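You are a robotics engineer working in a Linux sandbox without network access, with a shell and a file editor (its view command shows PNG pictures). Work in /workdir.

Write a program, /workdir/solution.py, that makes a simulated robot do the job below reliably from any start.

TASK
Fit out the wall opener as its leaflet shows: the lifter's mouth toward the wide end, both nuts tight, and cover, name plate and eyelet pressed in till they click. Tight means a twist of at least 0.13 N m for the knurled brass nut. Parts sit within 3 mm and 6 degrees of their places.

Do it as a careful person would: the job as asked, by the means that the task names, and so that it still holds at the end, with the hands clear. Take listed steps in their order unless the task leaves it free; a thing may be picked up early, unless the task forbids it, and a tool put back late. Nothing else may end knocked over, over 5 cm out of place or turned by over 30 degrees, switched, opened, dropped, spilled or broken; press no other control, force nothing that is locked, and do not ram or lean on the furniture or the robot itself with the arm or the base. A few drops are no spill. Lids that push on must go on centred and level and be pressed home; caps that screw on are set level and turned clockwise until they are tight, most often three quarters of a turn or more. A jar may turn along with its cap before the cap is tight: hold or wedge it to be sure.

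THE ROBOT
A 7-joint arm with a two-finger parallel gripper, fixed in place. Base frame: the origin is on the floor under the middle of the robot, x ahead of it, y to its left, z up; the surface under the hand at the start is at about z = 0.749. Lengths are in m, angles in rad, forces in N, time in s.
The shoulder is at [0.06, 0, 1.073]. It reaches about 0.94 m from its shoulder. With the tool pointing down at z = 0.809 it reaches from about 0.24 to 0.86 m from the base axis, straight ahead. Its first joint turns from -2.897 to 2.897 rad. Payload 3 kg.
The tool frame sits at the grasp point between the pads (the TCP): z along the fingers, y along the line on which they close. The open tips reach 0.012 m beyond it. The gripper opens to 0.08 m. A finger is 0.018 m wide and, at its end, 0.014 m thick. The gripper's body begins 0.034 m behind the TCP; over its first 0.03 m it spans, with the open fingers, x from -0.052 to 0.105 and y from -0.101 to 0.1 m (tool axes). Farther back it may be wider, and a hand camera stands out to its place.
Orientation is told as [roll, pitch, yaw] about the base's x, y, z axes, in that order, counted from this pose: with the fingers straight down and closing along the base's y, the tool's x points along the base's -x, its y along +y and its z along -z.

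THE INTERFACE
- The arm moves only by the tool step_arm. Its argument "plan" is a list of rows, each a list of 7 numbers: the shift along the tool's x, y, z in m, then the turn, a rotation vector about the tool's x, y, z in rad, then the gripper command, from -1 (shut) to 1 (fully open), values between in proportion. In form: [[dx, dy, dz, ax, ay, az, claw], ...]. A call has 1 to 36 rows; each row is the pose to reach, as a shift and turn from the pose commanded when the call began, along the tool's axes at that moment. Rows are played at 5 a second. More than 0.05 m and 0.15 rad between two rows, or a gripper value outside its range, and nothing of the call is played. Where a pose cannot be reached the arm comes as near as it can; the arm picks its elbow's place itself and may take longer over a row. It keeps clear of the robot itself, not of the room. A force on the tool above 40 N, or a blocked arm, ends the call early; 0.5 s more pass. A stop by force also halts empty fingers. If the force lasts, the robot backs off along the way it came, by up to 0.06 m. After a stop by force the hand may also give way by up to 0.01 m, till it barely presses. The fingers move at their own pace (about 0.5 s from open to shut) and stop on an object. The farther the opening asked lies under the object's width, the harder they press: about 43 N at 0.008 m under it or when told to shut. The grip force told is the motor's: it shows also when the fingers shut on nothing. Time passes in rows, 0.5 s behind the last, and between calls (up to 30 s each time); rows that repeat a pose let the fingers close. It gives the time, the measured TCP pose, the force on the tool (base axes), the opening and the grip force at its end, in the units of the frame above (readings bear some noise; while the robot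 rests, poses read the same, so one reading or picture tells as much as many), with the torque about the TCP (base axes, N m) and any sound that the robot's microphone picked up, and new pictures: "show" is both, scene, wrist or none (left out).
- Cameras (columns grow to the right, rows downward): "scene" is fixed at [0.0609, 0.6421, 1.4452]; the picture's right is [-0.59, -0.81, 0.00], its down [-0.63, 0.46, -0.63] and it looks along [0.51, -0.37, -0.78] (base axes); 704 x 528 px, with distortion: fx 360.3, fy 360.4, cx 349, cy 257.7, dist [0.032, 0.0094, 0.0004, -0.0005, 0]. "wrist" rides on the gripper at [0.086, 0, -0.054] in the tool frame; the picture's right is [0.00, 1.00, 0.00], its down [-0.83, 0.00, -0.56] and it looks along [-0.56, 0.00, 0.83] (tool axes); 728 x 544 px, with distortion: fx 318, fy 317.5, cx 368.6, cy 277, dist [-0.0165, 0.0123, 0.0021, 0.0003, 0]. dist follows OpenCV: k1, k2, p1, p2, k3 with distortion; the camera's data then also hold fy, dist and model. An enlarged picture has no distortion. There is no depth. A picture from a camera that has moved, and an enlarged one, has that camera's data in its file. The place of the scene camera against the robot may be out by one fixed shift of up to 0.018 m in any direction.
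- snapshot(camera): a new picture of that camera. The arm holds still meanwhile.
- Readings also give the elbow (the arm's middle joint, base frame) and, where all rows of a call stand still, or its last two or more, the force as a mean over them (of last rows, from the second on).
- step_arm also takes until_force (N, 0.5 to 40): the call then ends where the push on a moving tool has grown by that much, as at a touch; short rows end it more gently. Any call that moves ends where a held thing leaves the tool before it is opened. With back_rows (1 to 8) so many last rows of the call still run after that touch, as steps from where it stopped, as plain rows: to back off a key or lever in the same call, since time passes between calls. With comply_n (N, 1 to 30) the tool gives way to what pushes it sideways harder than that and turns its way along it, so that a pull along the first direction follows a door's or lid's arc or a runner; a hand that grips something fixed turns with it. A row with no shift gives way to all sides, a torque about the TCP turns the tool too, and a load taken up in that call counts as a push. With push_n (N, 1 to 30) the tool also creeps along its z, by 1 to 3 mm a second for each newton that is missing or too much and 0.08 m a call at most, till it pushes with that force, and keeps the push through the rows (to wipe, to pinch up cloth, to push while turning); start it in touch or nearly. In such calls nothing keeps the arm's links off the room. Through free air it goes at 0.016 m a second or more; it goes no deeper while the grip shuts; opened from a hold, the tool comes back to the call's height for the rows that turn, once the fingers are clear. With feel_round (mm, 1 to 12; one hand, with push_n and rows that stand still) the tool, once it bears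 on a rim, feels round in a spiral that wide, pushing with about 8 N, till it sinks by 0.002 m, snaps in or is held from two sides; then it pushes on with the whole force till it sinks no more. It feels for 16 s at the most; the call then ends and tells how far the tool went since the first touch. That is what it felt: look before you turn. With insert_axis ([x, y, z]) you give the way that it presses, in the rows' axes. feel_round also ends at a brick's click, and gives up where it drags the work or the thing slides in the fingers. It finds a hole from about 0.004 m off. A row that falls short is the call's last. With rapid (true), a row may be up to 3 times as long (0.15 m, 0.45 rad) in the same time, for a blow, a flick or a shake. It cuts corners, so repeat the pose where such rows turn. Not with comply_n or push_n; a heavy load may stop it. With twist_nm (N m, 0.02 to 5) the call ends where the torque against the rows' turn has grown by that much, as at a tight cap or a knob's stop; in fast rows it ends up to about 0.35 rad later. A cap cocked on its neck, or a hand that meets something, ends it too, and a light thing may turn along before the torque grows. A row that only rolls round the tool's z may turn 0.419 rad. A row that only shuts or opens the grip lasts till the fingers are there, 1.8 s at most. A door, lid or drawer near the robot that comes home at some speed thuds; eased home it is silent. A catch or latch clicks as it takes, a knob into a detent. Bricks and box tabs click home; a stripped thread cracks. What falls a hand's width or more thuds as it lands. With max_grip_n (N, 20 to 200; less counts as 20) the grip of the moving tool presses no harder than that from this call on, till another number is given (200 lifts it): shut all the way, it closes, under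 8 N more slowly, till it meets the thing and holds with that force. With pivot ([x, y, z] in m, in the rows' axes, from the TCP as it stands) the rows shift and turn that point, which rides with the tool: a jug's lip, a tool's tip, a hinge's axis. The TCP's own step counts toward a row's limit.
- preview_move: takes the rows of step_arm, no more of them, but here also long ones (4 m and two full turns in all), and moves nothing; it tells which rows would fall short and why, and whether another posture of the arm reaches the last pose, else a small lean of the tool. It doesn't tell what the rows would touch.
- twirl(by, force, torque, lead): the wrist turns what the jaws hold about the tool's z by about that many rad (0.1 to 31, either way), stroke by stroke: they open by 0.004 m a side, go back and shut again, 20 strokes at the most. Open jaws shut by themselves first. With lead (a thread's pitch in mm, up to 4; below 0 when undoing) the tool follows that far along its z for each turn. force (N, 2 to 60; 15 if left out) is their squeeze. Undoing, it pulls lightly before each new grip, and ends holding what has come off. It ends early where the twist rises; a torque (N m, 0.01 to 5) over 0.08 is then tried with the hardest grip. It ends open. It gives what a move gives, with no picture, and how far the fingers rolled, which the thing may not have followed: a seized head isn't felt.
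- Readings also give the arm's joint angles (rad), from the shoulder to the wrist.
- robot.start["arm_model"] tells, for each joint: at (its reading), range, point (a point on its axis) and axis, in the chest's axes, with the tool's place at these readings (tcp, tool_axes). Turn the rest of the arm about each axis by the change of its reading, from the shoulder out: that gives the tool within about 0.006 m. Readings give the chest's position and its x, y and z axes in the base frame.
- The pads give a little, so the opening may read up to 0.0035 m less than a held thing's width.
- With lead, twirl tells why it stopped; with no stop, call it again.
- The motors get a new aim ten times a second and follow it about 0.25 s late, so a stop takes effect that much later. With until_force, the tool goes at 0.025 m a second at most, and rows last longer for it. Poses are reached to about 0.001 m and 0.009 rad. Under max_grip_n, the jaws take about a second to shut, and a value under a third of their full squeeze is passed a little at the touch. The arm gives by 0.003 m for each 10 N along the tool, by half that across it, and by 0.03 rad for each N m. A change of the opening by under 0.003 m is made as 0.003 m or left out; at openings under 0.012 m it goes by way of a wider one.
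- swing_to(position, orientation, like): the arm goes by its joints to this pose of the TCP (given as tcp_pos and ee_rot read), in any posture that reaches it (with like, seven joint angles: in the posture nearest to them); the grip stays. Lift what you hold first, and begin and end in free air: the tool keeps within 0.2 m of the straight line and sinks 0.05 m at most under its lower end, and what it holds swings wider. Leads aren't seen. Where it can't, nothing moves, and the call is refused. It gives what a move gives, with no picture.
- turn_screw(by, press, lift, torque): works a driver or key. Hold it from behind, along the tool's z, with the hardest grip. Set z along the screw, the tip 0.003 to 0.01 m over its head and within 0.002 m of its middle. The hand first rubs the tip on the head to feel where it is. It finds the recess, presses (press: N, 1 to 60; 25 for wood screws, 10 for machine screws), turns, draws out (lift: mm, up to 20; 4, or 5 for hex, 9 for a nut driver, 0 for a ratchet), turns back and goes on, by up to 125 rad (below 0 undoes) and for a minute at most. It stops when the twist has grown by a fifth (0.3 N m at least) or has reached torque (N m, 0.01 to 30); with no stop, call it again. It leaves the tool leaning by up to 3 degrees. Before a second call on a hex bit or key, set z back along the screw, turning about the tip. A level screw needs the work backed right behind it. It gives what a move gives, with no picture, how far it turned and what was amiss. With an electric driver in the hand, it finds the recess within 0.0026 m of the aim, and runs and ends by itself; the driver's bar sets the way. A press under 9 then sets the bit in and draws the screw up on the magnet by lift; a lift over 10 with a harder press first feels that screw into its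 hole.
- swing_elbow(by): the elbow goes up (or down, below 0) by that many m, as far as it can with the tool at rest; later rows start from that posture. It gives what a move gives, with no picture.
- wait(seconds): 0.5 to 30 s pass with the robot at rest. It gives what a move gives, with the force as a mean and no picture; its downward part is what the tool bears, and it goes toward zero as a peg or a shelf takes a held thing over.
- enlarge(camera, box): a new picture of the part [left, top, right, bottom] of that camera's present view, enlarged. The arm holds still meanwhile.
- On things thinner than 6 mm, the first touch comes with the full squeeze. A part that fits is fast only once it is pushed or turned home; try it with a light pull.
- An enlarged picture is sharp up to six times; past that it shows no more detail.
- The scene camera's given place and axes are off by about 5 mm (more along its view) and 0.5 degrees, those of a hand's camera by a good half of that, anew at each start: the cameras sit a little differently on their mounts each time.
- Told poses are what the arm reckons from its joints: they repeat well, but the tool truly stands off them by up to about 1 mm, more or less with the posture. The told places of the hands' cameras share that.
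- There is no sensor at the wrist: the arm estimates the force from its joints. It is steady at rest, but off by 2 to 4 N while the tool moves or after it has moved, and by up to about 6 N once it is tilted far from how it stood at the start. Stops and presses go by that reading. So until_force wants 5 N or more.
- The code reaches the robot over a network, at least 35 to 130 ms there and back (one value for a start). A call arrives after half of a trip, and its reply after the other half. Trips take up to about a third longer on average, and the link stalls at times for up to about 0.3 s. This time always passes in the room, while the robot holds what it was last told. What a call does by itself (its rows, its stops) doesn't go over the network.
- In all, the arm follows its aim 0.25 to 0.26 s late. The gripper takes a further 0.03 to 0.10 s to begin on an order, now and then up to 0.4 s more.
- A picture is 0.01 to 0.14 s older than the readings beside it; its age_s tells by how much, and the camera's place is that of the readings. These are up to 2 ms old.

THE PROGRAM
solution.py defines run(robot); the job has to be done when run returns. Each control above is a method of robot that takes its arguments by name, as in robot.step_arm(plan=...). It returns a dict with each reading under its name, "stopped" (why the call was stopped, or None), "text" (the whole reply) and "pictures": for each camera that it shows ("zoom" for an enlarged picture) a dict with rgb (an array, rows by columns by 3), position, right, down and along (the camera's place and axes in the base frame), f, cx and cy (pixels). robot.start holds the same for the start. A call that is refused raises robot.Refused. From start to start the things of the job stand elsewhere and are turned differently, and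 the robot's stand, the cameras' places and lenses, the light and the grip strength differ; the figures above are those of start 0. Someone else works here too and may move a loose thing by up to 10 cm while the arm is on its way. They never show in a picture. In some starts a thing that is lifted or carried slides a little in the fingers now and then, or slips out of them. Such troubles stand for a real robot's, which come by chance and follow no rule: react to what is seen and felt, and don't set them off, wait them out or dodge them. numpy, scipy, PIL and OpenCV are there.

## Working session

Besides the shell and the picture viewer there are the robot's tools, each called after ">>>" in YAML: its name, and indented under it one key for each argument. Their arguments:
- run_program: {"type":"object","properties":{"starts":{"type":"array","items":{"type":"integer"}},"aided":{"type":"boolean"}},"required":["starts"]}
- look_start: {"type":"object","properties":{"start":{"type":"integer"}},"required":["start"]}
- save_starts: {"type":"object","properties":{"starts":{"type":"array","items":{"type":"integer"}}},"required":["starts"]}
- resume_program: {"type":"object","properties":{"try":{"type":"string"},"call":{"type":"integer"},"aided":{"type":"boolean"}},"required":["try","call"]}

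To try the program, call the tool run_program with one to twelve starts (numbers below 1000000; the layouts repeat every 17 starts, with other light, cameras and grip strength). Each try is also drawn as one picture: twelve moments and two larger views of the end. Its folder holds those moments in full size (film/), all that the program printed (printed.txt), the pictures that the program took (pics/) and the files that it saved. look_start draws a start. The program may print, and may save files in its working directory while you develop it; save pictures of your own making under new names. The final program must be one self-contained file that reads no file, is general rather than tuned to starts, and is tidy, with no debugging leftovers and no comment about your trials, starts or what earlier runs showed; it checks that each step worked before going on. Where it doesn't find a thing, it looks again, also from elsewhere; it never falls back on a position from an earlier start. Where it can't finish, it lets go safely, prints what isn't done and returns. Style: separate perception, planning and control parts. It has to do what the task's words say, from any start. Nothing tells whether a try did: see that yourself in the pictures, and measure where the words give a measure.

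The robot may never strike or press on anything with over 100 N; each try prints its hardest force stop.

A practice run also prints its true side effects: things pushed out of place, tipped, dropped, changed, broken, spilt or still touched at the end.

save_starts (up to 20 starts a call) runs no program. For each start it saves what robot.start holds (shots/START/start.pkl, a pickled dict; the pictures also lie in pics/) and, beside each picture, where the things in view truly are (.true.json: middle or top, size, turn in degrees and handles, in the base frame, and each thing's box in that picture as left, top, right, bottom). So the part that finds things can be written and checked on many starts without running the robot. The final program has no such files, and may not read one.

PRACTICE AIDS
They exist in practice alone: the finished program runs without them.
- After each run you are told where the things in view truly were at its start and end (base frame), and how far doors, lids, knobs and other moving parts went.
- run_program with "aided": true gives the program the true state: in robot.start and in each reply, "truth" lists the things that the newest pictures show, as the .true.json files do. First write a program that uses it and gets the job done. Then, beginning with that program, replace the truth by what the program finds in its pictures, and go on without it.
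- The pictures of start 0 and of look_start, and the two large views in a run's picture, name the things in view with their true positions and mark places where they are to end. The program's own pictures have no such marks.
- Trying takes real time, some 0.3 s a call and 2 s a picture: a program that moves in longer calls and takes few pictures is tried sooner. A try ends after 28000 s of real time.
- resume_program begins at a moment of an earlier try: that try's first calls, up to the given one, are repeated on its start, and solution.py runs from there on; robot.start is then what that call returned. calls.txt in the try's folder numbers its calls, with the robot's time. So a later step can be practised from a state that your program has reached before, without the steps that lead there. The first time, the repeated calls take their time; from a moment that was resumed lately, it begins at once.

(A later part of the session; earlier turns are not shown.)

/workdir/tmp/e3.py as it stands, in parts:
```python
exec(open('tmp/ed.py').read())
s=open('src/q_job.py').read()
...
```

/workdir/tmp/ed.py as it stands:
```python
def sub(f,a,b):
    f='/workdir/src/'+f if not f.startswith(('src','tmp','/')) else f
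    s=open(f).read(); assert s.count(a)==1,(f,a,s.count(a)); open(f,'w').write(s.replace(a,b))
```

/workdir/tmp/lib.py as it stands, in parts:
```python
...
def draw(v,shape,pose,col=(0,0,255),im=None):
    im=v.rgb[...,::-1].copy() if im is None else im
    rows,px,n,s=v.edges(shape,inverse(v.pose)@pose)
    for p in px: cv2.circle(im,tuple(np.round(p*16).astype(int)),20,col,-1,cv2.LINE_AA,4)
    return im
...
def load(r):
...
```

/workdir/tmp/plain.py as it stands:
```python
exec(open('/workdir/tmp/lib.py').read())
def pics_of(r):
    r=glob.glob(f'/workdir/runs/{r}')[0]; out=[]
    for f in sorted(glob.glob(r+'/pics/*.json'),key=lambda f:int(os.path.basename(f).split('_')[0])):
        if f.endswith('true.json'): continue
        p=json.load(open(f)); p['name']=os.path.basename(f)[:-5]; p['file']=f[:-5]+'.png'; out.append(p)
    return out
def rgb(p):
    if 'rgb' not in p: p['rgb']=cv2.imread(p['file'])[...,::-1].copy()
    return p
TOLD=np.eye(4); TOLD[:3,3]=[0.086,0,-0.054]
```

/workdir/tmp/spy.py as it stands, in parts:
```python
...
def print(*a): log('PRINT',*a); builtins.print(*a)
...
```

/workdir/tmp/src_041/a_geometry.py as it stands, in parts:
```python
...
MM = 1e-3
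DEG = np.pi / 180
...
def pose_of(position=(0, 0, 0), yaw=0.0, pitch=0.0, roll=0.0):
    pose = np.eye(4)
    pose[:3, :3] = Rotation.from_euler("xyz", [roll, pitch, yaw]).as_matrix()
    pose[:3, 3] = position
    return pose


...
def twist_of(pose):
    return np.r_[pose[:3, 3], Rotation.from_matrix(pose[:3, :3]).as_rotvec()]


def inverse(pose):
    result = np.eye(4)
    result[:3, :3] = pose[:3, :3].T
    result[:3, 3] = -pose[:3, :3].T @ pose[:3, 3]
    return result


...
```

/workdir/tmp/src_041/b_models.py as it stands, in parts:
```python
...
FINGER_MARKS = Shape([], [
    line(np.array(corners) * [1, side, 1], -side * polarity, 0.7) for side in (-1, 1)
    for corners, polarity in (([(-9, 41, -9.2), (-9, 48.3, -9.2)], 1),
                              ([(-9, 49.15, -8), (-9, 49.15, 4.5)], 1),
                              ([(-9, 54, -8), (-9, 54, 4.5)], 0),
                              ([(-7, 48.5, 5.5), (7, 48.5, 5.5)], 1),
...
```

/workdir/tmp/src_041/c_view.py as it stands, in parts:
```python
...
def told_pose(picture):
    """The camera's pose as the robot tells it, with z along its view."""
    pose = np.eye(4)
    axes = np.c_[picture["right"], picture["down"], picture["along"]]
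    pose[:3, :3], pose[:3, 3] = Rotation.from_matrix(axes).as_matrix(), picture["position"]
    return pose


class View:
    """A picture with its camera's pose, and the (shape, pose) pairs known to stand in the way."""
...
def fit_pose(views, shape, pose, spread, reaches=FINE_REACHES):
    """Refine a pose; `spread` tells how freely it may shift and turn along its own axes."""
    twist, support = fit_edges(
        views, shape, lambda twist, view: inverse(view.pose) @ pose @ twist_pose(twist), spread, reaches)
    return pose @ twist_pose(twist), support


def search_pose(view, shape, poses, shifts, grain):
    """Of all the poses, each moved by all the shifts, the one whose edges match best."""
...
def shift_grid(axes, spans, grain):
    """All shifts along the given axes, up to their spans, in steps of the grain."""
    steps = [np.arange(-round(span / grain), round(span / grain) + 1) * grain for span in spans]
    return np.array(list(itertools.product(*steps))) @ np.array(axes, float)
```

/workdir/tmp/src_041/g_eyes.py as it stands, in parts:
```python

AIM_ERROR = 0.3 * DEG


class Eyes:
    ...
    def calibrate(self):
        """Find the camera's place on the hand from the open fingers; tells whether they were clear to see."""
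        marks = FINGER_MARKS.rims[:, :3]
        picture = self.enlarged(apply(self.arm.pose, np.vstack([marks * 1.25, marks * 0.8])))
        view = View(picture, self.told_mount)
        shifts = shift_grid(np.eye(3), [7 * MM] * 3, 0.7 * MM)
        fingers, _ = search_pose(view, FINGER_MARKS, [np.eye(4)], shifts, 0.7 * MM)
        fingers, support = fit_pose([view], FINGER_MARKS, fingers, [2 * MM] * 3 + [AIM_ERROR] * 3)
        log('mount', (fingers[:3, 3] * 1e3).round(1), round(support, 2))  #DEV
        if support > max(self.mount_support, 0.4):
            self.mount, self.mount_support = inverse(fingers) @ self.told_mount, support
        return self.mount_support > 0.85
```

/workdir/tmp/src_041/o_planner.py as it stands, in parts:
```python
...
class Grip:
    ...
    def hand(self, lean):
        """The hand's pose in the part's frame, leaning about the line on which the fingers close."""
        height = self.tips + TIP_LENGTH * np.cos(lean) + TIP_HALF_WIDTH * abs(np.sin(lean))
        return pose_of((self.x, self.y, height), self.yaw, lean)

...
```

>>> run_program:
  starts: [122,126]
  aided: true

```text
start 122: the program ran to its end; ended at 207 s after 147 calls; force stops 0; side effects: none; picture: runs/043_start122/film.png
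truly, at the start (base frame, m): pot magnet middle [0.507, 0.27, 0.745], turned -89.0 degrees; hooded iron lifter middle [0.458, 0.665, 0.752], turned -120.0 degrees; walnut magnet cover middle [0.49, 0.458, 0.748], turned 90.0 degrees; green name plate middle [0.456, 0.351, 0.747], turned -168.0 degrees; brass hanging eyelet middle [0.475, 0.578, 0.748], turned 48.0 degrees; knurled brass nut middle [0.426, 0.573, 0.748], turned -95.0 degrees; knurled brass nut middle [0.395, 0.322, 0.748], turned -36.0 degrees
truly, at the end (base frame, m): pot magnet middle [0.507, 0.27, 0.745], turned -89.0 degrees; hooded iron lifter middle [0.458, 0.665, 0.752], turned -120.0 degrees; walnut magnet cover middle [0.49, 0.458, 0.748], turned 90.0 degrees; green name plate middle [0.456, 0.351, 0.747], turned -168.0 degrees; brass hanging eyelet middle [0.475, 0.578, 0.748], turned 48.0 degrees; knurled brass nut middle [0.426, 0.573, 0.748], turned -95.0 degrees; knurled brass nut middle [0.395, 0.322, 0.748], turned -36.0 degrees; opener plaque middle [0.63, 0.46, 0.766], turned -90.0 degrees; caddy end panel middle [0.485, 0.205, 0.808], turned 0.0 degrees; caddy cross divider middle [0.665, 0.205, 0.779], turned 0.0 degrees; caddy end panel middle [0.643, 0.16, 0.808], turned 0.0 degrees; leaflet middle [0.923, 0.468, 0.873], turned -89.0 degrees; caddy cross divider middle [0.463, 0.16, 0.779], turned 0.0 degrees; pine slat middle [0.55, 0.116, 0.758], turned -90.0 degrees
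Setback: the magnet is no longer where it was.
Setback: the plaque is not where it was.
Setback: the plaque is not where it was.
Setback: the plaque is not where it was.
Setback: the plaque is not where it was.
Setback: the plaque is not where it was.
Setback: the plaque is not where it was.
Setback: the plaque is not where it was.
Setback: the plaque is not where it was.
Not done: magnet.

start 126: the program ran to its end; ended at 118 s after 75 calls; force stops 0; side effects: none; picture: runs/043_start126/film.png
truly, at the start (base frame, m): pot magnet middle [0.369, 0.729, 0.745], turned 66.0 degrees; hooded iron lifter middle [0.362, 0.643, 0.752], turned -163.0 degrees; walnut magnet cover middle [0.429, 0.405, 0.748], turned -172.0 degrees; green name plate middle [0.356, 0.546, 0.747], turned -93.0 degrees; brass hanging eyelet middle [0.461, 0.582, 0.748], turned -86.0 degrees; knurled brass nut middle [0.382, 0.476, 0.748], turned -164.0 degrees; knurled brass nut middle [0.353, 0.386, 0.748], turned 119.0 degrees; caddy end panel middle [0.435, 0.305, 0.808], turned 0.0 degrees; caddy cross divider middle [0.413, 0.26, 0.779], turned 0.0 degrees
truly, at the end (base frame, m): pot magnet middle [0.58, 0.508, 0.759], turned 41.0 degrees; hooded iron lifter middle [0.362, 0.643, 0.752], turned -163.0 degrees; walnut magnet cover middle [0.429, 0.405, 0.748], turned -172.0 degrees; green name plate middle [0.356, 0.546, 0.747], turned -93.0 degrees; brass hanging eyelet middle [0.461, 0.582, 0.748], turned -86.0 degrees; knurled brass nut middle [0.382, 0.476, 0.748], turned -164.0 degrees; knurled brass nut middle [0.353, 0.386, 0.748], turned 119.0 degrees; opener plaque middle [0.58, 0.56, 0.766], turned -90.0 degrees; caddy end panel middle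 [0.435, 0.305, 0.808], turned 0.0 degrees; caddy cross divider middle [0.615, 0.305, 0.779], turned 0.0 degrees; leaflet middle [0.841, 0.56, 0.873], turned -91.0 degrees; caddy end panel middle [0.593, 0.26, 0.808], turned 0.0 degrees; caddy cross divider middle [0.413, 0.26, 0.779], turned 0.0 degrees; pine slat middle [0.5, 0.216, 0.758], turned -90.0 degrees
truly, parts that move: brown carton right bottom flap turns from 90 (shut) to 0 (open) degrees: -0 at the start, -0 to -0 on the way, -0 at the end; brown carton right wall turns from 90 (shut) to 0 (open) degrees: 2 at the start, 2 to 2 on the way, 2 at the end; brown carton back bottom flap turns from 90 (shut) to 0 (open) degrees: 0 at the start, 0 to 0 on the way, 0 at the end
Setback: the plaque is not in sight.
The wall opener is fitted out.
```

```bash
cd /workdir && for r in 122 126; do echo == $r; grep -v '   #\|trial' runs/043_start$r/log.txt | cut -c1-230 | head -40; done; grep -h '^mount' runs/0[2-4]*/log.txt | awk '{print $NF}' | sort | uniq -c
```

```text
== 122
guess [(0.78, [0.635, 0.451, 0.77], -88)]
mount [-0.6  4.4  6. ] 0.55
mount [-0.7  4.5  6. ] 0.47
mount [-0.7 -0.6  6.5] 0.41
plaque [0.629  0.4612 0.7748] -89.78 [-0.04  0.68  0.2 ] 0.77
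seen [('magnet', [0.508, 0.272, 0.746], 0.67)]
seen []
seen [('magnet', [0.506, 0.27, 0.746], 0.73)]
seen [('magnet', [0.507, 0.271, 0.746], 0.78)]
confirm [('magnet', [0.5068, 0.2715, 0.746], 0, 0, 0.71, 1.0)]
PLAN magnet True Grip(width=0.025, tips=0.0025, yaw=0.0, x=0.0, y=0.0, cost=0.0, play=0.011, leans=(-0.2792526803190927, 0.7853981633974483)) 2.8 lean -15
confirm [('magnet', [0.5051, 0.2791, 0.746], 0, 0, 0.45, 0.54)]
PRINT Setback: the magnet is no longer where it was.
follow [ 3.78  2.65 -0.06  0.    0.   -7.39] 0.29
PRINT Setback: the plaque is not where it was.
plaque [0.629  0.4606 0.7755] -89.97 [-0.01  0.04  0.12] 0.76
seen [('magnet', [0.507, 0.272, 0.747], 0.65)]
seen []
seen [('magnet', [0.506, 0.272, 0.747], 0.75), ('magnet', [0.44, 0.637, 0.747], 0.41)]
follow [ 1.23 -1.3  -0.23  0.    0.    2.14] 0.18
PRINT Setback: the plaque is not where it was.
follow [ 1.87 -1.01 -0.04  0.    0.   -0.59] 0.11
PRINT Setback: the plaque is not where it was.
follow [ 3.28  2.58 -0.21  0.    0.   -8.48] 0.27
PRINT Setback: the plaque is not where it was.
plaque [0.6292 0.4608 0.775 ] -89.91 [ 0.04 -0.04 -0.03] 0.79
seen [('magnet', [0.507, 0.272, 0.746], 0.67)]
seen []
seen [('magnet', [0.506, 0.271, 0.746], 0.72)]
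follow [ 1.38  2.62 -0.06  0.    0.   -1.54] 0.13
PRINT Setback: the plaque is not where it was.
follow [ 3.34  2.36 -0.23  0.    0.   -5.58] 0.24
PRINT Setback: the plaque is not where it was.
follow [ 1.42 -1.22  0.01  0.    0.    1.54] 0.17
PRINT Setback: the plaque is not where it was.
plaque [0.6293 0.4612 0.7745] -89.85 [ 0.02 -0.02 -0.05] 0.77
seen [('magnet', [0.507, 0.272, 0.746], 0.68)]
seen []
seen [('magnet', [0.506, 0.271, 0.746], 0.75)]
follow [ 3.67  2.4  -0.32  0.    0.   -6.57] 0.26
== 126
guess [(0.33, [0.431, 0.46, 0.77], -100)]
mount [ 3.4  0.1 -5. ] 0.97
plaque [0.4353 0.4552 0.7643] -102.55 [ 0.24 -0.06  0.03] 0.08
PRINT Setback: the plaque is not in sight.
guess [(0.28, [0.101, -0.323, 0.77], -56), (0.29, [0.608, -0.104, 0.77], 104), (0.35, [0.479, 0.067, 0.77], 176), (0.68, [0.578, 0.559, 0.77], -88), (0.63, [0.578, 0.559, 0.77], -88)]
mount [ 3.5  0.1 -5. ] 0.95
plaque [0.579  0.5593 0.7683] -90.0 [-0.09  0.01 -0.03] 0.85
seen [('magnet', [0.369, 0.727, 0.739], 0.64)]
seen [('magnet', [0.369, 0.727, 0.739], 0.53)]
seen [('magnet', [0.369, 0.728, 0.739], 0.61)]
seen [('magnet', [0.369, 0.728, 0.739], 0.72)]
confirm [('magnet', [0.3688, 0.7273, 0.7395], 0, 0, 0.83, 1.0)]
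PLAN magnet True Grip(width=0.025, tips=0.0025, yaw=0.0, x=0.0, y=0.0, cost=0.0, play=0.011, leans=(-0.2792526803190927, 0.7853981633974483)) 0.8 lean -8
confirm [('magnet', [0.369, 0.7278, 0.7395], 0, 0, 0.75, 1.0)]
held firm [ 0.2  0.  -0.   0.  -0.  -0. ] 0.96
held slid [ 0.8 -0.  -0.5  0.  -6.7 -0. ] 1.0
follow [-0.47  0.68 -0.14  0.    0.    0.88] 0.75
depth -2.2 0
felt False -2.2 0
follow [-0.05 -0.31  0.38  0.    0.    0.4 ] 0.91
seated [ 0.1 -0.   0.4  7.8  6.1  0. ] 0.84 0.76 1.0
PRINT The wall opener is fitted out.
cpu 27 MB 315
      1 0.41
      1 0.47
      1 0.55
      1 0.73
     16 0.74
      4 0.75
      2 0.77
      1 0.79
      1 0.8
      1 0.83
      1 0.89
      1 0.93
      1 0.94
      5 0.95
      2 0.96
     10 0.97
      2 0.98
     20 0.99
     35 1.0
```

```bash
cd /workdir && cat > tmp/t71.py <<'E'
exec(open('/workdir/tmp/plain.py').read())
import time
D,s=load('043_start122')
m=inverse(hand(dict(o=s)))@told_pose(s['pictures']['wrist']); ims=[]
for d in [d for d in D if d['pic']['f']>400 and d['cam']=='wrist'][:3]:
    v=View(d['pic'],m)
    for span in (7,13):
        t=time.time()
        F,sc=search_pose(v,FINGER_MARKS,[np.eye(4)],shift_grid(np.eye(3),[span*MM]*3,0.7*MM),0.7*MM) if span<10 else max((search_pose(v,FINGER_MARKS,[pose_of((0,0,z))],shift_grid(np.eye(3)[:2],[span*MM]*2,0.7*MM),0.7*MM) for z in np.arange(-span,span,0.7)*MM),key=lambda x:x[1])
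        F0=F
        F,su=fit_pose([v],FINGER_MARKS,F,[2*MM]*3+[AIM_ERROR]*3)
        print(span,(F0[:3,3]*1e3).round(1),round(sc,2),(twist_of(F)*1e3).round(1),round(su,2),round(time.time()-t,1))
        ims.append(draw(v,FINGER_MARKS,F)[250:520])
cv2.imwrite('tmp/o.png',np.vstack([np.hstack(ims[i:i+2]) for i in (0,2,4)]))
E
python tmp/t71.py; grep -h '^mount' runs/0[0-4]*/log.txt | sort -u | awk '{print}' | head -100
```

```text
7 [-0.7  4.2  6.3] 0.6 [-0.6  4.4  6.   2.9 -0.5  0.4] 0.55 0.1
13 [-4.2  2.1  8. ] 0.92 [-4.2  1.9  8.3 -3.  -2.6 -1. ] 0.96 0.3
7 [-0.7  4.2  6.3] 0.61 [-0.7  4.5  6.   2.2 -1.6 -1.1] 0.47 0.1
13 [-4.2  2.1  8. ] 0.89 [-4.2  1.9  8.3 -2.7 -2.7 -0.7] 1.0 0.3
7 [-0.7 -0.7  6.3] 0.63 [-0.7 -0.6  6.5  2.4 -1.6 -2.2] 0.41 0.1
13 [-4.2  1.4  8. ] 0.88 [-4.2  1.9  8.3 -2.7 -2.5 -1.1] 0.97 0.4
mount [ 0.2 -2.8 -1. ] 0.75
mount [ 0.2 -2.8 -1.6] 0.74
mount [ 0.2 -2.9 -1. ] 0.74
mount [ 0.2 -2.9 -1. ] 0.77
mount [ 0.2 -2.9 -1.3] 1.0
mount [ 0.2 -3.2  1.9] 0.99
mount [ 0.3 -3.2  1.9] 0.99
mount [ 0.3 -3.2  1.9] 1.0
mount [ 0.5  2.4 -0.1] 1.0
mount [ 0.7 -0.8 -0.1] 0.99
mount [ 0.9 -0.9 -1.3] 1.0
mount [ 0.9 -1.  -1.3] 0.97
mount [ 1.  -0.5 -0.9] 0.99
mount [ 1. -0. -2.] 0.97
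mount [ 1.1 -1.1 -2.1] 0.99
mount [ 1.2 -2.9 -1.3] 1.0
mount [ 1.5  2.7 -2.7] 0.96
mount [ 1.6  1.2 -5. ] 0.89
mount [ 1.6  1.3 -4.9] 0.79
mount [ 1.6  1.3 -5. ] 0.73
mount [ 1.7 -1.1 -2.6] 1.0
mount [ 1.7 -1.1 -2.8] 0.74
mount [ 2.  -0.1 -5.8] 0.97
mount [ 2.  -0.2 -5.8] 0.97
mount [ 2.1  1.5 -1.4] 0.95
mount [ 2.1  1.6 -1.4] 1.0
mount [ 3.   1.4 -1.3] 1.0
mount [ 3.  -1.4 -2.2] 1.0
mount [ 3.4  0.1 -5. ] 0.97
mount [ 3.5  0.1 -5. ] 0.95
mount [ 3.6 -1.8 -1.3] 1.0
mount [ 3.6 -1.9 -1.3] 1.0
mount [ 3.6 -3.  -3. ] 0.99
mount [ 4.2 -1.5 -0.5] 1.0
mount [ 4.5 -1.  -3.2] 0.74
mount [ 4.9 -1.3 -4.7] 1.0
mount [-0.   0.1  1.4] 0.75
mount [-0.   0.2  1.6] 0.99
mount [-0.   0.2  1.8] 0.8
mount [-0.1  0.2  1.8] 0.75
mount [-0.2  0.4 -0. ] 1.0
mount [-0.6  4.1  2.4] 1.0
mount [-0.6  4.2  2.4] 1.0
mount [-0.6  4.4  6. ] 0.55
mount [-0.6 -2.3 -4. ] 0.97
mount [-0.6 -2.3 -4. ] 0.99
mount [-0.7  0.7  1.3] 0.95
mount [-0.7  4.5  6. ] 0.47
mount [-0.7 -0.6  6.5] 0.41
mount [-1.2  1.5 -1.1] 0.83
mount [-1.2  1.5 -1.2] 0.99
mount [-1.2  1.5 -1.4] 0.74
mount [-1.2  1.5 -1.4] 0.75
mount [-1.2 -0.6 -3. ] 0.97
mount [-1.5  1.   0.3] 0.94
mount [-1.7  1.3  3.9] 0.98
mount [-1.8 -3.1 -0.4] 0.97
mount [-1.9 -1.4  2.3] 0.98
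mount [-2.2 -1.9  0.4] 1.0
mount [-2.3  0.8  2. ] 1.0
mount [-2.4  1.5  0.2] 0.77
mount [-2.4  1.5 -0.3] 0.74
mount [-2.4  1.5 -0.4] 0.74
mount [-2.4  4.4  2.5] 1.0
mount [-2.6  2.8 -0.2] 1.0
mount [-2.9 -0.3  2.5] 1.0
mount [-3.2  1.4  2. ] 0.99
mount [-3.3  0.9  5.1] 0.99
mount [-3.3  1.4  2. ] 0.95
mount [-4.1  0.2  1.3] 0.97
mount [0.3 3.5 3.1] 0.98
mount [0.3 3.5 3.1] 0.99
mount [0.6 0.7 1.2] 0.99
mount [0.7 0.4 2.5] 0.97
mount [0.7 0.5 2.5] 1.0
mount [0.8 0.8 1.6] 0.74
mount [0.8 0.9 1.4] 1.0
mount [0.8 2.7 1. ] 0.93
mount [0.9 0.8 1.1] 0.74
mount [1.1 5.  2.1] 0.99
mount [1.5 2.6 0.7] 0.99
mount [1.5 2.6 0.8] 1.0
mount [2.2 0.5 1.6] 0.97
mount [2.2 0.5 1.6] 0.99
mount [5.1 1.9 1.5] 1.0
```

View /workdir/tmp/o.png

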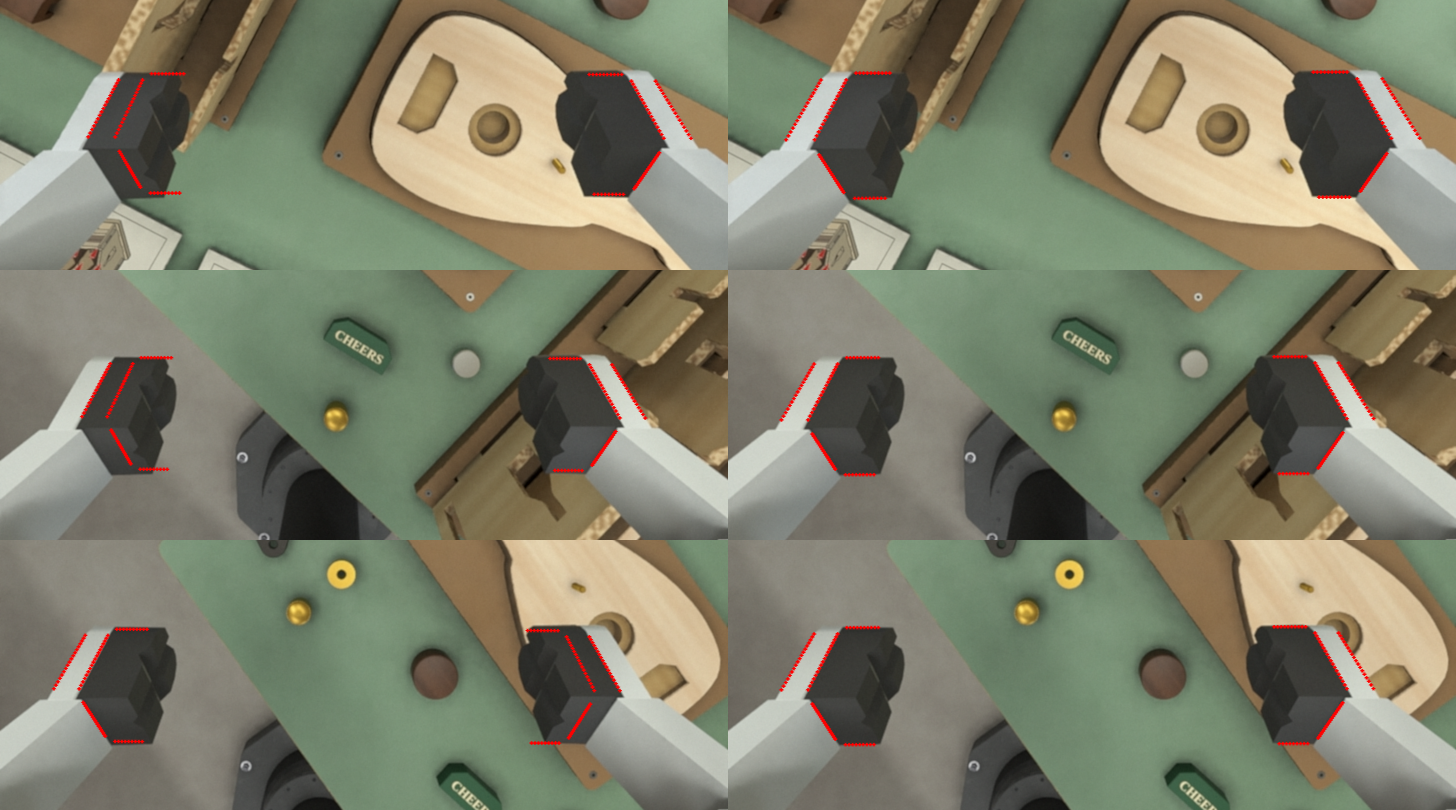

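```bash
cd /workdir && python - <<'E'
exec(open('tmp/ed.py').read())
sub('g_eyes.py','''        shifts = shift_grid(np.eye(3), [7 * MM] * 3, 0.7 * MM)
        fingers, _ = search_pose(view, FINGER_MARKS, [np.eye(4)], shifts, 0.7 * MM)
''','''        poses = [pose_of((0, 0, z)) for z in np.arange(-MOUNT_ERROR, MOUNT_ERROR, 0.7 * MM)]
        shifts = shift_grid(np.eye(3)[:2], [MOUNT_ERROR] * 2, 0.7 * MM)
        fingers, _ = search_pose(view, FINGER_MARKS, poses, shifts, 0.7 * MM)
''')
sub('g_eyes.py','AIM_ERROR = 0.3 * DEG\n','AIM_ERROR = 0.3 * DEG\nMOUNT_ERROR = 16 * MM\n')
E
cat tmp/gauge.py; for r in 032 033 034 035 036 037; do echo == $r; head -c 3500 runs/${r}_start110/printed.txt; done
```

```text
def run(robot):
    robot.start['pictures']=robot.snapshot(camera='wrist')['pictures']
    f=Fitter(robot); arm,b=f.arm,f.bench
    T=robot.snapshot(camera='wrist')['truth']
    p=[t for t in T if t['name']=='opener plaque'][0]
    b.plaque=pose_of((*p['centre'][:2],0.7688),p['yaw']*DEG); b.seated=list(LEAFLET)
    f.eyes.calibrate(); f.survey(0)
    last={}; note=arm.note
    def spy(r): last.update(r); note(r)
    arm.note=spy
    for seat,lean in ((LEAFLET[5],29),(LEAFLET[6],29),(LEAFLET[6],22),(LEAFLET[6],36)):
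        planned=seat.pose(b.plaque,seat.home); S=f.planner().strokes(planned,lean*DEG)
        if not S: print(seat.name,lean,'none'); continue
        stroke=min(S,key=lambda s:s.cost)
        f.hover_over(stroke.start,STROKE_OPENING); f.examine(seat)
        axis=seat.pose(b.plaque,seat.home); start=axis@inverse(planned)@stroke.start
        arm.move(raised(start,16*MM),0.01); arm.push(16*MM,9)
        print(seat.name,'stroke',round(stroke.angle/DEG),'lean',round(tilt_of(start)/DEG),'slack',round(arm.kinematics.slack(start),3),last['joint angles'])
        for th in (0.2,0.3):
            res=[]
            for rep in range(5):
                arm.regrip(start,axis,35); t0=last['ft_torque'][2]
                a=arm.turn_about(axis,stroke.angle,twist_nm=th); res.append((t0,round(a/DEG) if 'torque' in arm.stopped else '-'))
            print('  shut',th,res)
        arm.regrip(start,axis,35); print('   F0',last['contact_force'],last['ft_torque'])
        for k in range(6):
            arm.turn_about(axis,stroke.angle/6); print('   ',last['contact_force'],last['ft_torque'],(twist_of(inverse(arm.aim)@arm.pose)*1e3).round(1),last['finger_gap'])
        f.let_go(STROKE_OPENING)
== 032
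Traceback (most recent call last):
  File "solution.py", line 2132, in run
    f=Fitter(robot); arm,b=f.arm,f.bench
  File "solution.py", line 1674, in __init__
    self.eyes = Eyes(robot, self.arm)
                ~~~~^^^^^^^^^^^^^^^^^
  File "solution.py", line 822, in __init__
    self.lens = robot.start["pictures"]["wrist"]
                ~~~~~~~~~~~~~~~~~~~~~~~^^^^^^^^^
KeyError: 'wrist'
== 033
first nut stroke 52 lean 8 free (0.18, 9.0, 0.0)
  [(0.16, 9.0, 32.2), (0.27, 9.0, 32.1), (0.25, 9.0, 31.6), (0.22, 8.0, 32.1), (0.27, 8.0, 32.1), (0.42, 8.0, 31.3), (0.23, 8.0, 32.2), (0.17, 8.0, 32.0), (0.12, 7.0, 32.3), (0.32, 7.0, 32.3), (0.22, 7.0, 32.2), (0.27, 7.0, 31.9), (0.17, 7.0, 32.7), (0.27, 7.0, 32.1)]
second nut stroke 58 lean 29 free (-0.09, -45.0, 0.0)
  [(-0.02, -45.0, 32.1), (0.13, -45.0, 31.8), (0.08, -45.0, 32.0), (0.13, -45.0, 32.7), (0.02, -46.0, 31.6), (0.14, -46.0, 31.7), (0.14, -46.0, 32.5), (0.08, -46.0, 31.8), (-0.06, -46.0, 31.4), (-0.06, -46.0, 32.2), (0.09, -46.0, 31.8), (0.09, -46.0, 31.7), (0.1, -46.0, 31.9), (0.04, -46.0, 32.1)]
== 034
first nut stroke 52 lean 8 [9.0]
  open 0.1 [0.1, 0.0, 0.03, 0.12, 0.06, 0.05, -0.08, 0.24, 0.07, -0.07, 0.05, 0.05] 0.052 [9.0]
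  shut 32.3 [0.52, 0.33, 0.33, 0.3, 0.27, 0.15, 0.22, 0.24, 0.42, 0.36, 0.32, 0.34] 0.295 [8.0]
  open 0.1 [0.06, 0.11, 0.09, 0.04, -0.06, 0.12, 0.05, 0.12, -0.03, 0.0, 0.17, 0.09] 0.059 [8.0]
  shut 31.8 [0.37, 0.46, 0.2, 0.25, 0.15, 0.2, -0.07, 0.09, 0.34, 0.27, 0.17, 0.1] 0.17 [7.0]
second nut stroke 58 lean 29 [-45.0]
  open 0.1 [0.04, -0.01, -0.02, 0.05, 0.11, 0.11, 0.04, -0.08, -0.1, 0.01, -0.04, 0.04] 0.012 [-45.0]
  shut 31.8 [0.18, 0.05, 0.15, 0.08, -0.12, 0.14, 0.32, 0.43, 0.42, 0.1, 0.23, -0.02] 0.173 [-46.0]
  open 0.1 [0.01, -0.05, -0.08, 0.01, -0.02, -0.07, -0.01, -0.12, -0.01, -0.01, 0.09, 0.16] -0.006 [-46.0]
  shut 31.8 [0.07, 0.08, 0.04, 0.16, -0.09, 0.18, 0.29, 0.23, 0.26, 0.1, 0.09, 0.03] 0.129 [-46.0]
== 035
first nut stroke 52 lean 8 [9.0]
  open 0.1 [39, 4, '-', 40, '-', '-'] [9.0]
  open 0.15 ['-', '-', '-', '-', '-', '-'] [9.0]
  open 0.2 ['-', '-', 42, '-', '-', '-'] [9.0]
  open 0.25 ['-', '-', '-', '-', '-', '-'] [9.0]
  shut 0.2 [1, 2, 1, 3, 1, 1] [9.0]
  shut 0.3 [4, 5, 2, 5, 3, 2] [9.0]
  shut 0.4 [7, '-', '-', 3, '-', '-'] [8.0]
  shut 0.5 ['-', '-', '-', '-', 5, '-'] [7.0]
second nut stroke 58 lean 29 [-45.0]
  open 0.1 ['-', '-', '-', '-', '-', '-'] [-45.0]
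  open 0.15 ['-', '-', '-', '-', '-', '-'] [-45.0]
  open 0.2 ['-', '-', '-', '-', '-', '-'] [-45.0]
  open 0.25 ['-', '-', '-', '-', '-', '-'] [-45.0]
  shut 0.2 [0, '-', '-', '-', '-', '-'] [-46.0]
  shut 0.3 [31, 31, '-', '-', '-', '-'] [-47.0]
  shut 0.4 ['-', '-', '-', '-', '-', '-'] [-47.0]
  shut 0.5 ['-', '-', '-', '-', '-', '-'] [-48.0]
== 036
first nut stroke 52 lean 8 [9.0]
  undo (31.3, 32.1, 10.0)
  undo (31.6, 31.7, 10.0)
  undo (31.7, 32.5, 10.0)
  undo (32.1, 32.3, 10.0)
  opening 19.3 [(3.3, 5.5, 10.0), (3.6, 5.8, 10.0), (32.1, 5.1, 9.0), (3.7, 5.8, 10.0), (3.6, 6.1, 9.0), (31.0, 31.6, 9.0)]
  opening 18.5 [(8.7, 11.5, 9.0), (4.9, 10.8, 9.0), (5.1, 10.5, 9.0)]
  opening 17.5 [(9.8, 13.2, 9.0), (8.8, 13.7, 10.0), (10.0, 13.9, 10.0)]
  opening 16.5 [(15.5, 17.7, 10.0), (15.5, 17.3, 10.0), (16.0, 17.9, 9.0)]
  opening 15 [(19.2, 21.2, 9.0), (19.0, 24.3, 9.0), (19.2, 20.5, 9.0)]
  opening 13.5 [(31.9, 31.7, 9.0), (31.8, 32.6, 9.0), (31.8, 31.7, 9.0)]
  opening 0 [(32.1, 32.3, 8.0), (31.9, 32.2, 8.0), (31.7, 31.5, 8.0)]
second nut stroke 58 lean 29 [-45.0]
  undo (32.1, 32.5, -44.0)
  undo (32.3, 31.9, -43.0)
  undo (31.9, 32.1, -43.0)
  undo (31.8, 31.7, -43.0)
  opening 19.3 [(6.7, 6.0, -43.0), (3.9, 3.7, -43.0), (7.5, 6.5, -43.0), (4.3, 3.4, -43.0), (6.7, 6.2, -43.0), (3.8, 4.1, -43.0)]
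  opening 18.5 [(9.7, 8.9, -43.0), (9.4, 9.0, -43.0), (9.7, 9.3, -43.0)]
  opening 17.5 [(12.6, 12.2, -43.0), (12.3, 12.1, -44.0), (12.3, 12.6, -44.0)]
  opening 16.5 [(18.6, 18.7, -44.0), (16.4, 15.8, -44.0), (17.9, 18.5, -44.0)]
  opening 15 [(25.3, 25.0, -44.0), (25.2, 24.3, -44.0), (24.8, 24.6, -44.0)]
  opening 13.5 [(31.7, 31.2, -44.0), (31.7, 31.3, -44.0), (31.4, 31.4, -44.0)]
  opening 0 [(32.1, 31.7, -44.0), (32.5, 31.7, -45.0), (32.2, 32.5, -45.0)]
== 037
first nut 29 none
second nut stroke 26 lean 29 slack 0.03 [0.773, 1.194, 0.096, 1.054, 0.079, 0.401, -3.457]
  shut 0.2 [(0.15, 0), (0.04, '-'), (0.17, 0), (0.25, 1), (-0.05, '-')]
  shut 0.3 [(0.21, '-'), (0.13, '-'), (0.01, '-'), (0.06, '-'), (-0.05, '-')]
   F0 [-1.0, -3.5, -0.4] [0.06, 0.07, -0.05]
    [-0.3, -1.1, -0.3] [0.11, -0.13, 0.26] [-0.2 -0.1 -0.4 -4.4 -1.1  8. ] 0.0195
    [0.5, -1.4, -1.8] [0.0, -0.03, 0.26] [-0.4 -0.3 -0.4 -2.2 -2.1  7.6] 0.0199
    [-0.4, -1.4, -1.3] [0.01, -0.15, 0.16] [-0.2 -0.2 -0.3 -3.1 -1.1  5.6] 0.0199
    [1.1, -1.0, -1.5] [0.06, -0.07, 0.0] [-0.5 -0.3 -0.3 -2.9 -1.1  5.2] 0.0199
    [-0.3, 0.8, -0.9] [-0.06, -0.19, 0.05] [-0.2 -0.3 -0.1 -2.3 -0.1  0.5] 0.0199
    [-0.7, -0.9, -1.6] [-0.05, -0.12, 0.05] [-0.5 -0.3 -0.2 -2.7 -1.1 -2.4] 0.0197
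second nut stroke 26 lean 22 slack 0.015 [0.803, 1.257, 0.044, 0.874, 0.122, 0.648, -3.527]
  shut 0.2 [(-0.06, 4), (0.05, 4), (-0.02, '-'), (0.12, 4), (-0.2, 2)]
  shut 0.3 [(0.13, '-'), (-0.12, '-'), (0.01, '-'), (-0.19, 8), (0.1, '-')]
   F0 [0.4, -1.3, -0.8] [0.36, -0.01, -0.15]
    [1.4, -2.5, -1.5] [0.16, -0.17, 0.31] [-0.   0.6 -0.  -5.8  4.   9.3] 0.0193
    [0.2, -2.6, -0.6] [0.27, -0.13, 0.31] [-0.2  0.5 -0.  -5.8  5.  11.8] 0.0195
    [-0.7, -1.3, -0.6] [0.04, -0.13, 0.29] [-0.3  0.6 -0.1 -3.1  7.   7.7] 0.0197
    [-0.4, -1.9, -0.9] [0.15, -0.29, 0.18] [-0.5  0.6 -0.2  0.4  0.   6.4] 0.0199
    [0.9, -1.2, -1.1] [-0.05, -0.15, 0.32] [-0.6  0.6 -0.2  1.4  0.   1.5] 0.0199
    [-0.4, -2.3, -1.9] [0.21, -0.14, 0.11] [-0.5  0.5 -0.1 -2.3  0.   5.8] 0.0199
second nut stroke 24 lean 36 slack 0.042 [0.789, 1.175, 0.075, 1.157, 0.066, 0.187, -3.342]
  shut 0.2 [(-0.05, '-'), (0.06, '-'), (0.0, '-'), (0.23, 0), (0.06, '-')]
  shut 0.3 [(0.15, '-'), (0.06, '-'), (-0.08, '-'), (0.1, '-'), (0.01, '-')]
   F0 [0.2, -1.6, 0.2] [0.09, -0.14, 0.02]
    [-0.6, -1.7, 0.6] [0.13, -0.11, 0.22] [-0.2  0.1  0.4 -6.1  0.7 11.1] 0.0197
    [0.5, -1.7, -0.2] [0.15, -0.03, 0.2] [-0.3  0.   0.4 -7.4 -0.3 10.1] 0.0199
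    [0.4, -1.8, -0.6] [0.16, 0.08, 0.26] [-0.2 -0.   0.4 -6.7 -0.3  9.2] 0.0199
    [-3.3, -2.4, -0.2] [-0.04, -0.15, 0.09] [-0.3 -0.1  0.4 -4.2 -0.3  5.8] 0.0199
    [-1.6, -0.5, -1.5] [0.03, -0.06, 0.09] [-0.4 -0.1  0.3 -6.7 -1.3  6.4] 0.0197
    [-1.5, -2.6, 0.3] [0.15, -0.01, -0.07] [-0.2 -0.1  0.5 -4.6 -2.3  2.2] 0.0195
```

```bash
cd /workdir && cat src/o_planner.py
```

```text
@dataclass(frozen=True)
class Grip:
    """How the fingers take a part: the width between them and the height of their tips over its
    underside; the hand's yaw and the TCP's place on the part; how unwelcome this grip is; how much
    wider the fingers open; and the range of leans in which it is fit to seat the part."""
    width: float
    tips: float
    yaw: float = 0.0
    x: float = 0.0
    y: float = 0.0
    cost: float = 0.0
    play: float = 11 * MM
    leans: tuple = (-16 * DEG, 45 * DEG)

    def hand(self, lean):
        """The hand's pose in the part's frame, leaning about the line on which the fingers close."""
        height = self.tips + TIP_LENGTH * np.cos(lean) + TIP_HALF_WIDTH * abs(np.sin(lean))
        return pose_of((self.x, self.y, height), self.yaw, lean)

    @property
    def opening(self):
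        return self.width + self.play


def with_narrow(*grips):
    """The grips, and each again with the fingers barely open, for cramped places."""
    return [*grips, *(replace(grip, play=5 * MM, cost=grip.cost + 1.5) for grip in grips)]


NO_SEATING = (np.inf, -np.inf)
GRIPS = {
    MAGNET: with_narrow(Grip(25 * MM, 2.5 * MM)),
    COVER: with_narrow(Grip(39.8 * MM, 7.5 * MM)),
    PLATE: with_narrow(*[Grip(26 * MM, 7.5 * MM, yaw, y=y * MM, cost=(y / 9) ** 2)
                         for yaw in (-np.pi / 2, np.pi / 2) for y in (0, -9, 9, -16, 16)],
                       *[Grip(60 * MM, 7.5 * MM, yaw, x=x * MM, cost=0.8 + abs(x - 3) / 4)
                         for yaw in (0, np.pi) for x in (3, -2, 9)]),
    EYELET: with_narrow(Grip(24 * MM, 9.5 * MM)),
    LIFTER: with_narrow(*[Grip(40 * MM, 7.5 * MM, yaw, x=x * MM, cost=abs(x - 2) / 4)
                          for yaw in (0, np.pi) for x in (2, -5, 9)],
                        *[Grip(30 * MM, 6.3 * MM, yaw, 1.7 * MM, y * MM, 3 + abs(y) / 9, leans=NO_SEATING)
                          for yaw in (-np.pi / 2, np.pi / 2) for y in (0, -8, 8)]),
    NUT: with_narrow(Grip(20.6 * MM, 2.5 * MM)),
}
TURNING_GRIP = Grip(20.6 * MM, 7.5 * MM)
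LEANS = np.array([0, 8, -8, 15, -15, 22, -22, 29, -29, 36, 43]) * DEG
RIGHTING_LEANS = np.r_[LEANS, np.array([-33, 50]) * DEG]
STROKE_OPENING = 27 * MM


@dataclass
class Transfer:
    """Hand poses that take a part and that hold it at its goal."""
    grip: Grip
    pick: np.ndarray
    place: np.ndarray
    cost: float


@dataclass
class Stroke:
    """A clockwise turn of the hand about a nut, from the hand pose `start`."""
    start: np.ndarray
    angle: float
    cost: float


class Planner:
    """Chooses grips and routes that the arm can reach and that keep the hand off everything."""

    LEAST_SLACK, EASY_SLACK = 5 * MM, 35 * MM
    REGRIP_COST = 2.5
    HEADROOM = 12 * MM
    WRIST = 0.07 * unit(box_points((-1, 1), (-1, 1), (-1, 1), 0.4))

    def __init__(self, kinematics, terrain):
        self.kinematics, self.terrain = kinematics, terrain

    def spare(self, pose, opening, room=0.0):
        hand = apply(pose, hand_points(round(opening, 3), room))
        return self.terrain.spare(np.vstack([hand, self.kinematics.wrist(pose) + self.WRIST]))

    def cost(self, pose, opening):
        """How unwelcome a hand pose is; infinite if it is out of reach or meets something."""
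        slack = self.kinematics.slack(pose)
        if slack < self.LEAST_SLACK:
            return np.inf
        strain = max(0.0, self.EASY_SLACK - slack) / 0.01
        for room, cramp in ((0.0, np.inf), (1.2 * MM, 4.0), (3 * MM, 1.0)):
            if self.spare(pose, opening, room) < 0:
                return strain + cramp
        return strain

    def holds(self, kind, pose, grip, lean):
        """The (cost, hand pose) pairs that can hold a part at a pose."""
        yaws = np.arange(0, 360, 6) * DEG if kind.is_round else [0.0]
        hands = [pose @ pose_of(yaw=yaw) @ grip.hand(lean) for yaw in yaws]
        costs = [self.cost(hand, grip.opening) for hand in hands]
        return [(cost, hand) for cost, hand in zip(costs, hands) if np.isfinite(cost)]

    def holder(self, kind, pose):
        """A function of grip and lean that lists the holds of a part at a pose."""
        return functools.cache(functools.partial(self.holds, kind, pose))

    def seater(self, seat, plaque):
        """A function of grip and lean that lists the holds from which a part can be seated."""
        goal = seat.pose(plaque, seat.mouth if seat.kind is MAGNET else seat.home)
        strokes = functools.cache(functools.partial(self.strokes, goal))

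        @functools.cache
        def places(grip, lean):
            if not grip.leans[0] <= lean <= grip.leans[1]:
                return []
            if seat.kind is NUT:
                return [(stroke.cost, stroke.start) for stroke in strokes(lean)]
            return self.holds(seat.kind, goal, grip, lean)

        return places

    def transfer(self, kind, picks, places):
        """The best grip and lean with a hold among the picks and one among the places."""
        winding, posture = self.kinematics.winding, self.kinematics.posture
        ways = [(grip.cost + abs(lean) / (12 * DEG), grip, lean) for grip in GRIPS[kind] for lean in LEANS]
        best = Transfer(None, None, None, np.inf)
        for awkward, grip, lean in sorted(ways, key=lambda way: way[0]):
            if awkward >= best.cost or not picks(grip, lean):
                continue
            holds = sorted(picks(grip, lean), key=lambda hold: hold[0] + self.wound_up(hold[1]))
            options = [(cost + self.strain(pick), pick) for cost, pick in holds[:12]]
            cost1, pick = min(options, key=lambda option: option[0])
            ranked = sorted(((awkward + cost1 + cost2 + 0.2 * abs(winding(pick) - winding(place)), place)
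                             for cost2, place in places(grip, lean)), key=lambda option: option[0])
            for cost, place in ranked:
                if cost < best.cost and posture(place) is not None:
                    best = Transfer(grip, pick, place, cost)
        return best

    def wound_up(self, pose):
        """A small cost for a hand that is turned far from its easiest way."""
        return 0.1 * abs(self.kinematics.winding(pose) - 1)

    def strain(self, pose):
        """What it costs the arm to take up a hand pose: more with the elbow aside."""
        if self.kinematics.posture(pose) is not None:
            return 0.0
        return np.inf if self.kinematics.posture(pose, swivel=True) is None else 1.5

    def free_spots(self, kind, plaque, near, count):
        """Poses on the bench in front of the jig where a part fits, at the nearest few places."""
        ground = ground_points(np.abs(kind.corners).max(0) + 14 * MM)
        places = [plaque @ pose_of((x, y, -PLAQUE_HEIGHT)) for x in np.arange(-0.18, 0.17, 0.03)
                  for y in (-0.135, -0.17, -0.205, -0.24)]
        yaws = [0.0] if kind.is_round else np.arange(0, 360, 45) * DEG
        free = ([place @ pose_of(yaw=yaw) for yaw in yaws
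                 if self.terrain.spare(apply(place @ pose_of(yaw=yaw), ground)) > -MM]
                for place in sorted(places, key=lambda place: flat_distance(place, near)))
        return sum(itertools.islice(filter(None, free), count), [])

    def next_transfer(self, seat, plaque, source):
        """How to take a part to its seat or, where that is far harder, to a spot for a new grip.
        Tells whether the transfer ends at the seat; it has no grip if there is no way at all."""
        kind = seat.kind
        picks, seatings = self.holder(kind, source), self.seater(seat, plaque)
        best = direct = self.transfer(kind, picks, seatings)
        least = direct.cost - self.REGRIP_COST
        for spot in self.free_spots(kind, plaque, source, 4) if least > 0 else []:
            there = self.holder(kind, spot)
            onward = self.transfer(kind, there, seatings).cost
            if onward < least:
                first = self.transfer(kind, picks, there)
                if first.cost + onward < least:
                    best, least = first, first.cost + onward - 0.3
        return best, best is direct

    def strokes(self, nut, lean, step=2 * DEG):
        """The strokes by which the open hand can turn about a nut at this pose."""
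        hand = TURNING_GRIP.hand(lean)
        low, high = self.kinematics.limits[6]
        yaws = self.kinematics.azimuth(nut) - np.arange(low + 0.2, high - 0.2, step)
        poses = [pose_of(nut[:3, 3], yaw) @ hand for yaw in yaws]
        slacks = [self.kinematics.slack(pose) for pose in poses]
        free = [slack > 2 * self.LEAST_SLACK and self.spare(pose, STROKE_OPENING) >= 0
                for pose, slack in zip(poses, slacks)]

        def cramped(k):
            posture = self.kinematics.posture(poses[k])
            return posture is None or abs(posture[6] + self.kinematics.winding(poses[k])) > np.pi / 2

        strokes = []
        runs = itertools.groupby(range(len(poses)), lambda k: free[k])
        for run in [list(run) for is_free, run in runs if is_free]:
            for _ in range(2):
                run = list(itertools.dropwhile(cramped, run))[::-1]
            run = run[:round(70 * DEG / step) + 1]
            if len(run) * step > 16 * DEG:
                angle = (len(run) - 1) * step
                strain = max(0.0, self.EASY_SLACK - min(slacks[k] for k in run)) / 0.02
                strokes.append(Stroke(poses[run[0]], angle, max(0.0, 180 * DEG / angle - 3) + strain))
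        return strokes

    def free_turn(self, hand, nut):
        """How far the hand can turn clockwise about a nut and then open."""
        poses = {angle: turned_about(nut, -angle, hand) for angle in np.arange(0, 72, 4) * DEG}
        return max([0.0] + [angle for angle, pose in poses.items() if self.allows(pose, STROKE_OPENING)])

    def allows(self, hand, opening):
        return np.isfinite(self.cost(hand, opening)) and self.kinematics.posture(hand) is not None

    def easiest(self, hands, opening):
        """Of (cost, hand pose) pairs, the pose that is the easiest to take up, or None."""
        ranked = sorted(((cost + self.cost(hand, opening) + self.wound_up(hand), hand)
                         for cost, hand in hands), key=lambda option: option[0])
        return next((hand for _, hand in ranked if self.allows(hand, opening)), None)

    def fingertips_at(self, point):
        """The hand pose with the shut fingers' tips at a point, or None."""
        return self.easiest([(abs(lean) / (12 * DEG), pose_of(point, yaw, lean)
                              @ pose_of((-np.sign(lean) * TIP_HALF_WIDTH, 0, TIP_LENGTH)))
                             for yaw in np.arange(0, 360, 15) * DEG for lean in LEANS], 0.0)

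    def fingertips_on(self, seat, plaque):
        """The hand pose with the shut fingers' tips on top of a seated part, or None."""
        top = seat.pose(plaque, max(seat.home + seat.kind.height, 2 * MM))
        return self.fingertips_at(apply(top, (5 * MM if seat.kind is LIFTER else 0, 0, 0)))

    def way_out(self, kind, plaque, point):
        """A level shift that takes a part at a point away from the plaque, to ground as free as can be."""
        side = np.sign(apply(inverse(plaque), point)[1]) * plaque[:3, 1]
        shifts = [0.055 * pose_of(yaw=turn * DEG)[:3, :3] @ side for turn in (0, -25, 25, -50, 50, -70, 70)]
        ground = ground_points(kind.radius + 14 * MM) + (*point[:2], self.terrain.table)
        return min(shifts, key=lambda shift: (self.terrain.spares(ground + shift) < -MM).sum())

    def skim(self, hand, shift):
        """Poses that take the shut hand along a level shift, just over whatever is on the way."""
        return [raised(pose, 2 * MM - self.spare(pose, 0.0, 1.2 * MM))
                for pose in [hand, *path(hand, shifted(hand, shift), 0.0, 4 * MM)]]

    def parking(self, kind, plaque, hand, held, opening):
        """A hand pose near `hand` that stands the held part on the bench, as upright as can be, or None."""
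        yaws = np.arange(0, 360, 20) * DEG if kind.is_round else [0.0]
        spots = [spot @ pose_of(yaw=yaw) for spot in self.free_spots(kind, plaque, hand, 4) for yaw in yaws]
        winding = self.kinematics.winding

        def risk(way):
            lean, fall = way
            tilt = tilt_of(pose_of(pitch=lean) @ held)
            return max(tilt - 20 * DEG, 0) + 0.1 * tilt + fall * DEG / MM

        for lean, fall in sorted(itertools.product(RIGHTING_LEANS, np.array([0, 2.5, 5]) * MM), key=risk):
            part = pose_of(pitch=lean) @ held
            lowest = apply(part, kind.corners)[:, 2].min() - fall
            foot = pose_of((*apply(part, kind.middle)[:2], lowest), yaw_of(part))
            hands = [spot @ inverse(foot) @ pose_of(pitch=lean) for spot in spots]
            place = self.easiest([(abs(winding(other) - winding(hand)), other) for other in hands], opening)
            if place is not None:
                return place
        return None

    def righting(self, kind, plaque, pose):
        """How to take a tumbled part and stand it on the bench as upright as can be."""
        ways = []
        yaws = np.arange(0, 360, 8) * DEG if kind.is_round else [0.0]
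        for grip, yaw in itertools.product(GRIPS[kind], yaws):
            waist = pose @ pose_of((grip.x, grip.y, kind.waist), grip.yaw + yaw)
            roll = np.arcsin(waist[2, 1])
            for lean in RIGHTING_LEANS if abs(roll) < 22 * DEG else []:
                hand = pose_of(waist[:3, 3], yaw_of(waist), roll=roll) @ pose_of(pitch=lean)
                held = inverse(hand) @ pose
                after = min((pose_of(pitch=other) @ held for other in RIGHTING_LEANS), key=tilt_of)
                awkward = (grip.cost + np.ptp(apply(after, kind.corners)[:, 2]) / (15 * MM)
                           + (4 * max(tilt_of(after), 18 * DEG) + abs(roll) + 0.2 * abs(lean)) / (6 * DEG))
                for (depth, shallow), aside in itertools.product(((7, 0.0), (4, 0.5), (2, 2.0)), (0, -6, 6)):
                    ways.append((awkward + shallow + abs(aside) / 6, grip,
                                 hand @ pose_of((aside * MM, 0, TIP_LENGTH - depth * MM))))
        best = Transfer(None, None, None, np.inf)
        for awkward, grip, pick in sorted(ways, key=lambda way: way[0]):
            if awkward >= best.cost:
                break
            cost = awkward + self.cost(raised(pick, -0.5 * MM), grip.opening)
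            if cost < best.cost and self.kinematics.posture(pick) is not None:
                best = Transfer(grip, pick, None, cost)
        if best.grip is not None:
            best.place = self.parking(kind, plaque, best.pick, inverse(best.pick) @ pose, best.grip.opening)
        return best

    def best_stroke(self, nut):
        """The easiest stroke about a nut at this pose, or None."""
        options = [(stroke.cost + abs(lean) / (12 * DEG), stroke)
                   for lean in LEANS for stroke in self.strokes(nut, lean)]
        return min(options, key=lambda option: option[0])[1] if options else None

    def route(self, start, goal, turn, opening, load):
        """Poses from above the start to above the goal, as low as is clear for the hand and for `load`,
        points in the hand's frame. The hand turns on the way, or at a place where the arm has the reach."""
        level = max(start[2, 3], goal[2, 3])
        start, goal = raised(start, level - start[2, 3]), raised(goal, level - goal[2, 3])
        inward = unit((self.kinematics.shoulder - goal[:3, 3]) * [1, 1, 0])
        ways = [(0.0, [(start, goal, turn)])]
        for share, detour in ((0.0, 0.0), (0.3, 0.0), (0.7, 0.0), (1.0, 0.0), (1.0, 0.06), (1.0, 0.13)):
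            place = start[:3, 3] + share * (goal[:3, 3] - start[:3, 3]) + detour * inward
            before, after = (shifted(pose, place - pose[:3, 3]) for pose in (start, goal))
            ways.append((detour, [(start, before, 0.0), (before, after, turn), (after, goal, 0.0)]))
        options = []
        for detour, legs in ways:
            poses = [start] + [pose for leg in legs for pose in path(*leg, 8 * MM, 0.06)]
            spare = min(min(self.spare(pose, opening, 1.2 * MM), self.terrain.spare(apply(pose, load)))
                        for pose in poses)
            lift = max(0.0, self.HEADROOM - spare)
            short = max(0.0, 8 * MM - min(self.kinematics.slack(raised(pose, lift)) for pose in poses))
            rows = [start] + [pose for leg in legs for pose in [*path(*leg, 0.025), leg[1]]]
            options.append((lift + 20 * short + detour / 2 + 0.1 * MM * len(poses),
                            [raised(pose, lift) for pose in rows]))
        return min(options, key=lambda option: option[0])[1]
```

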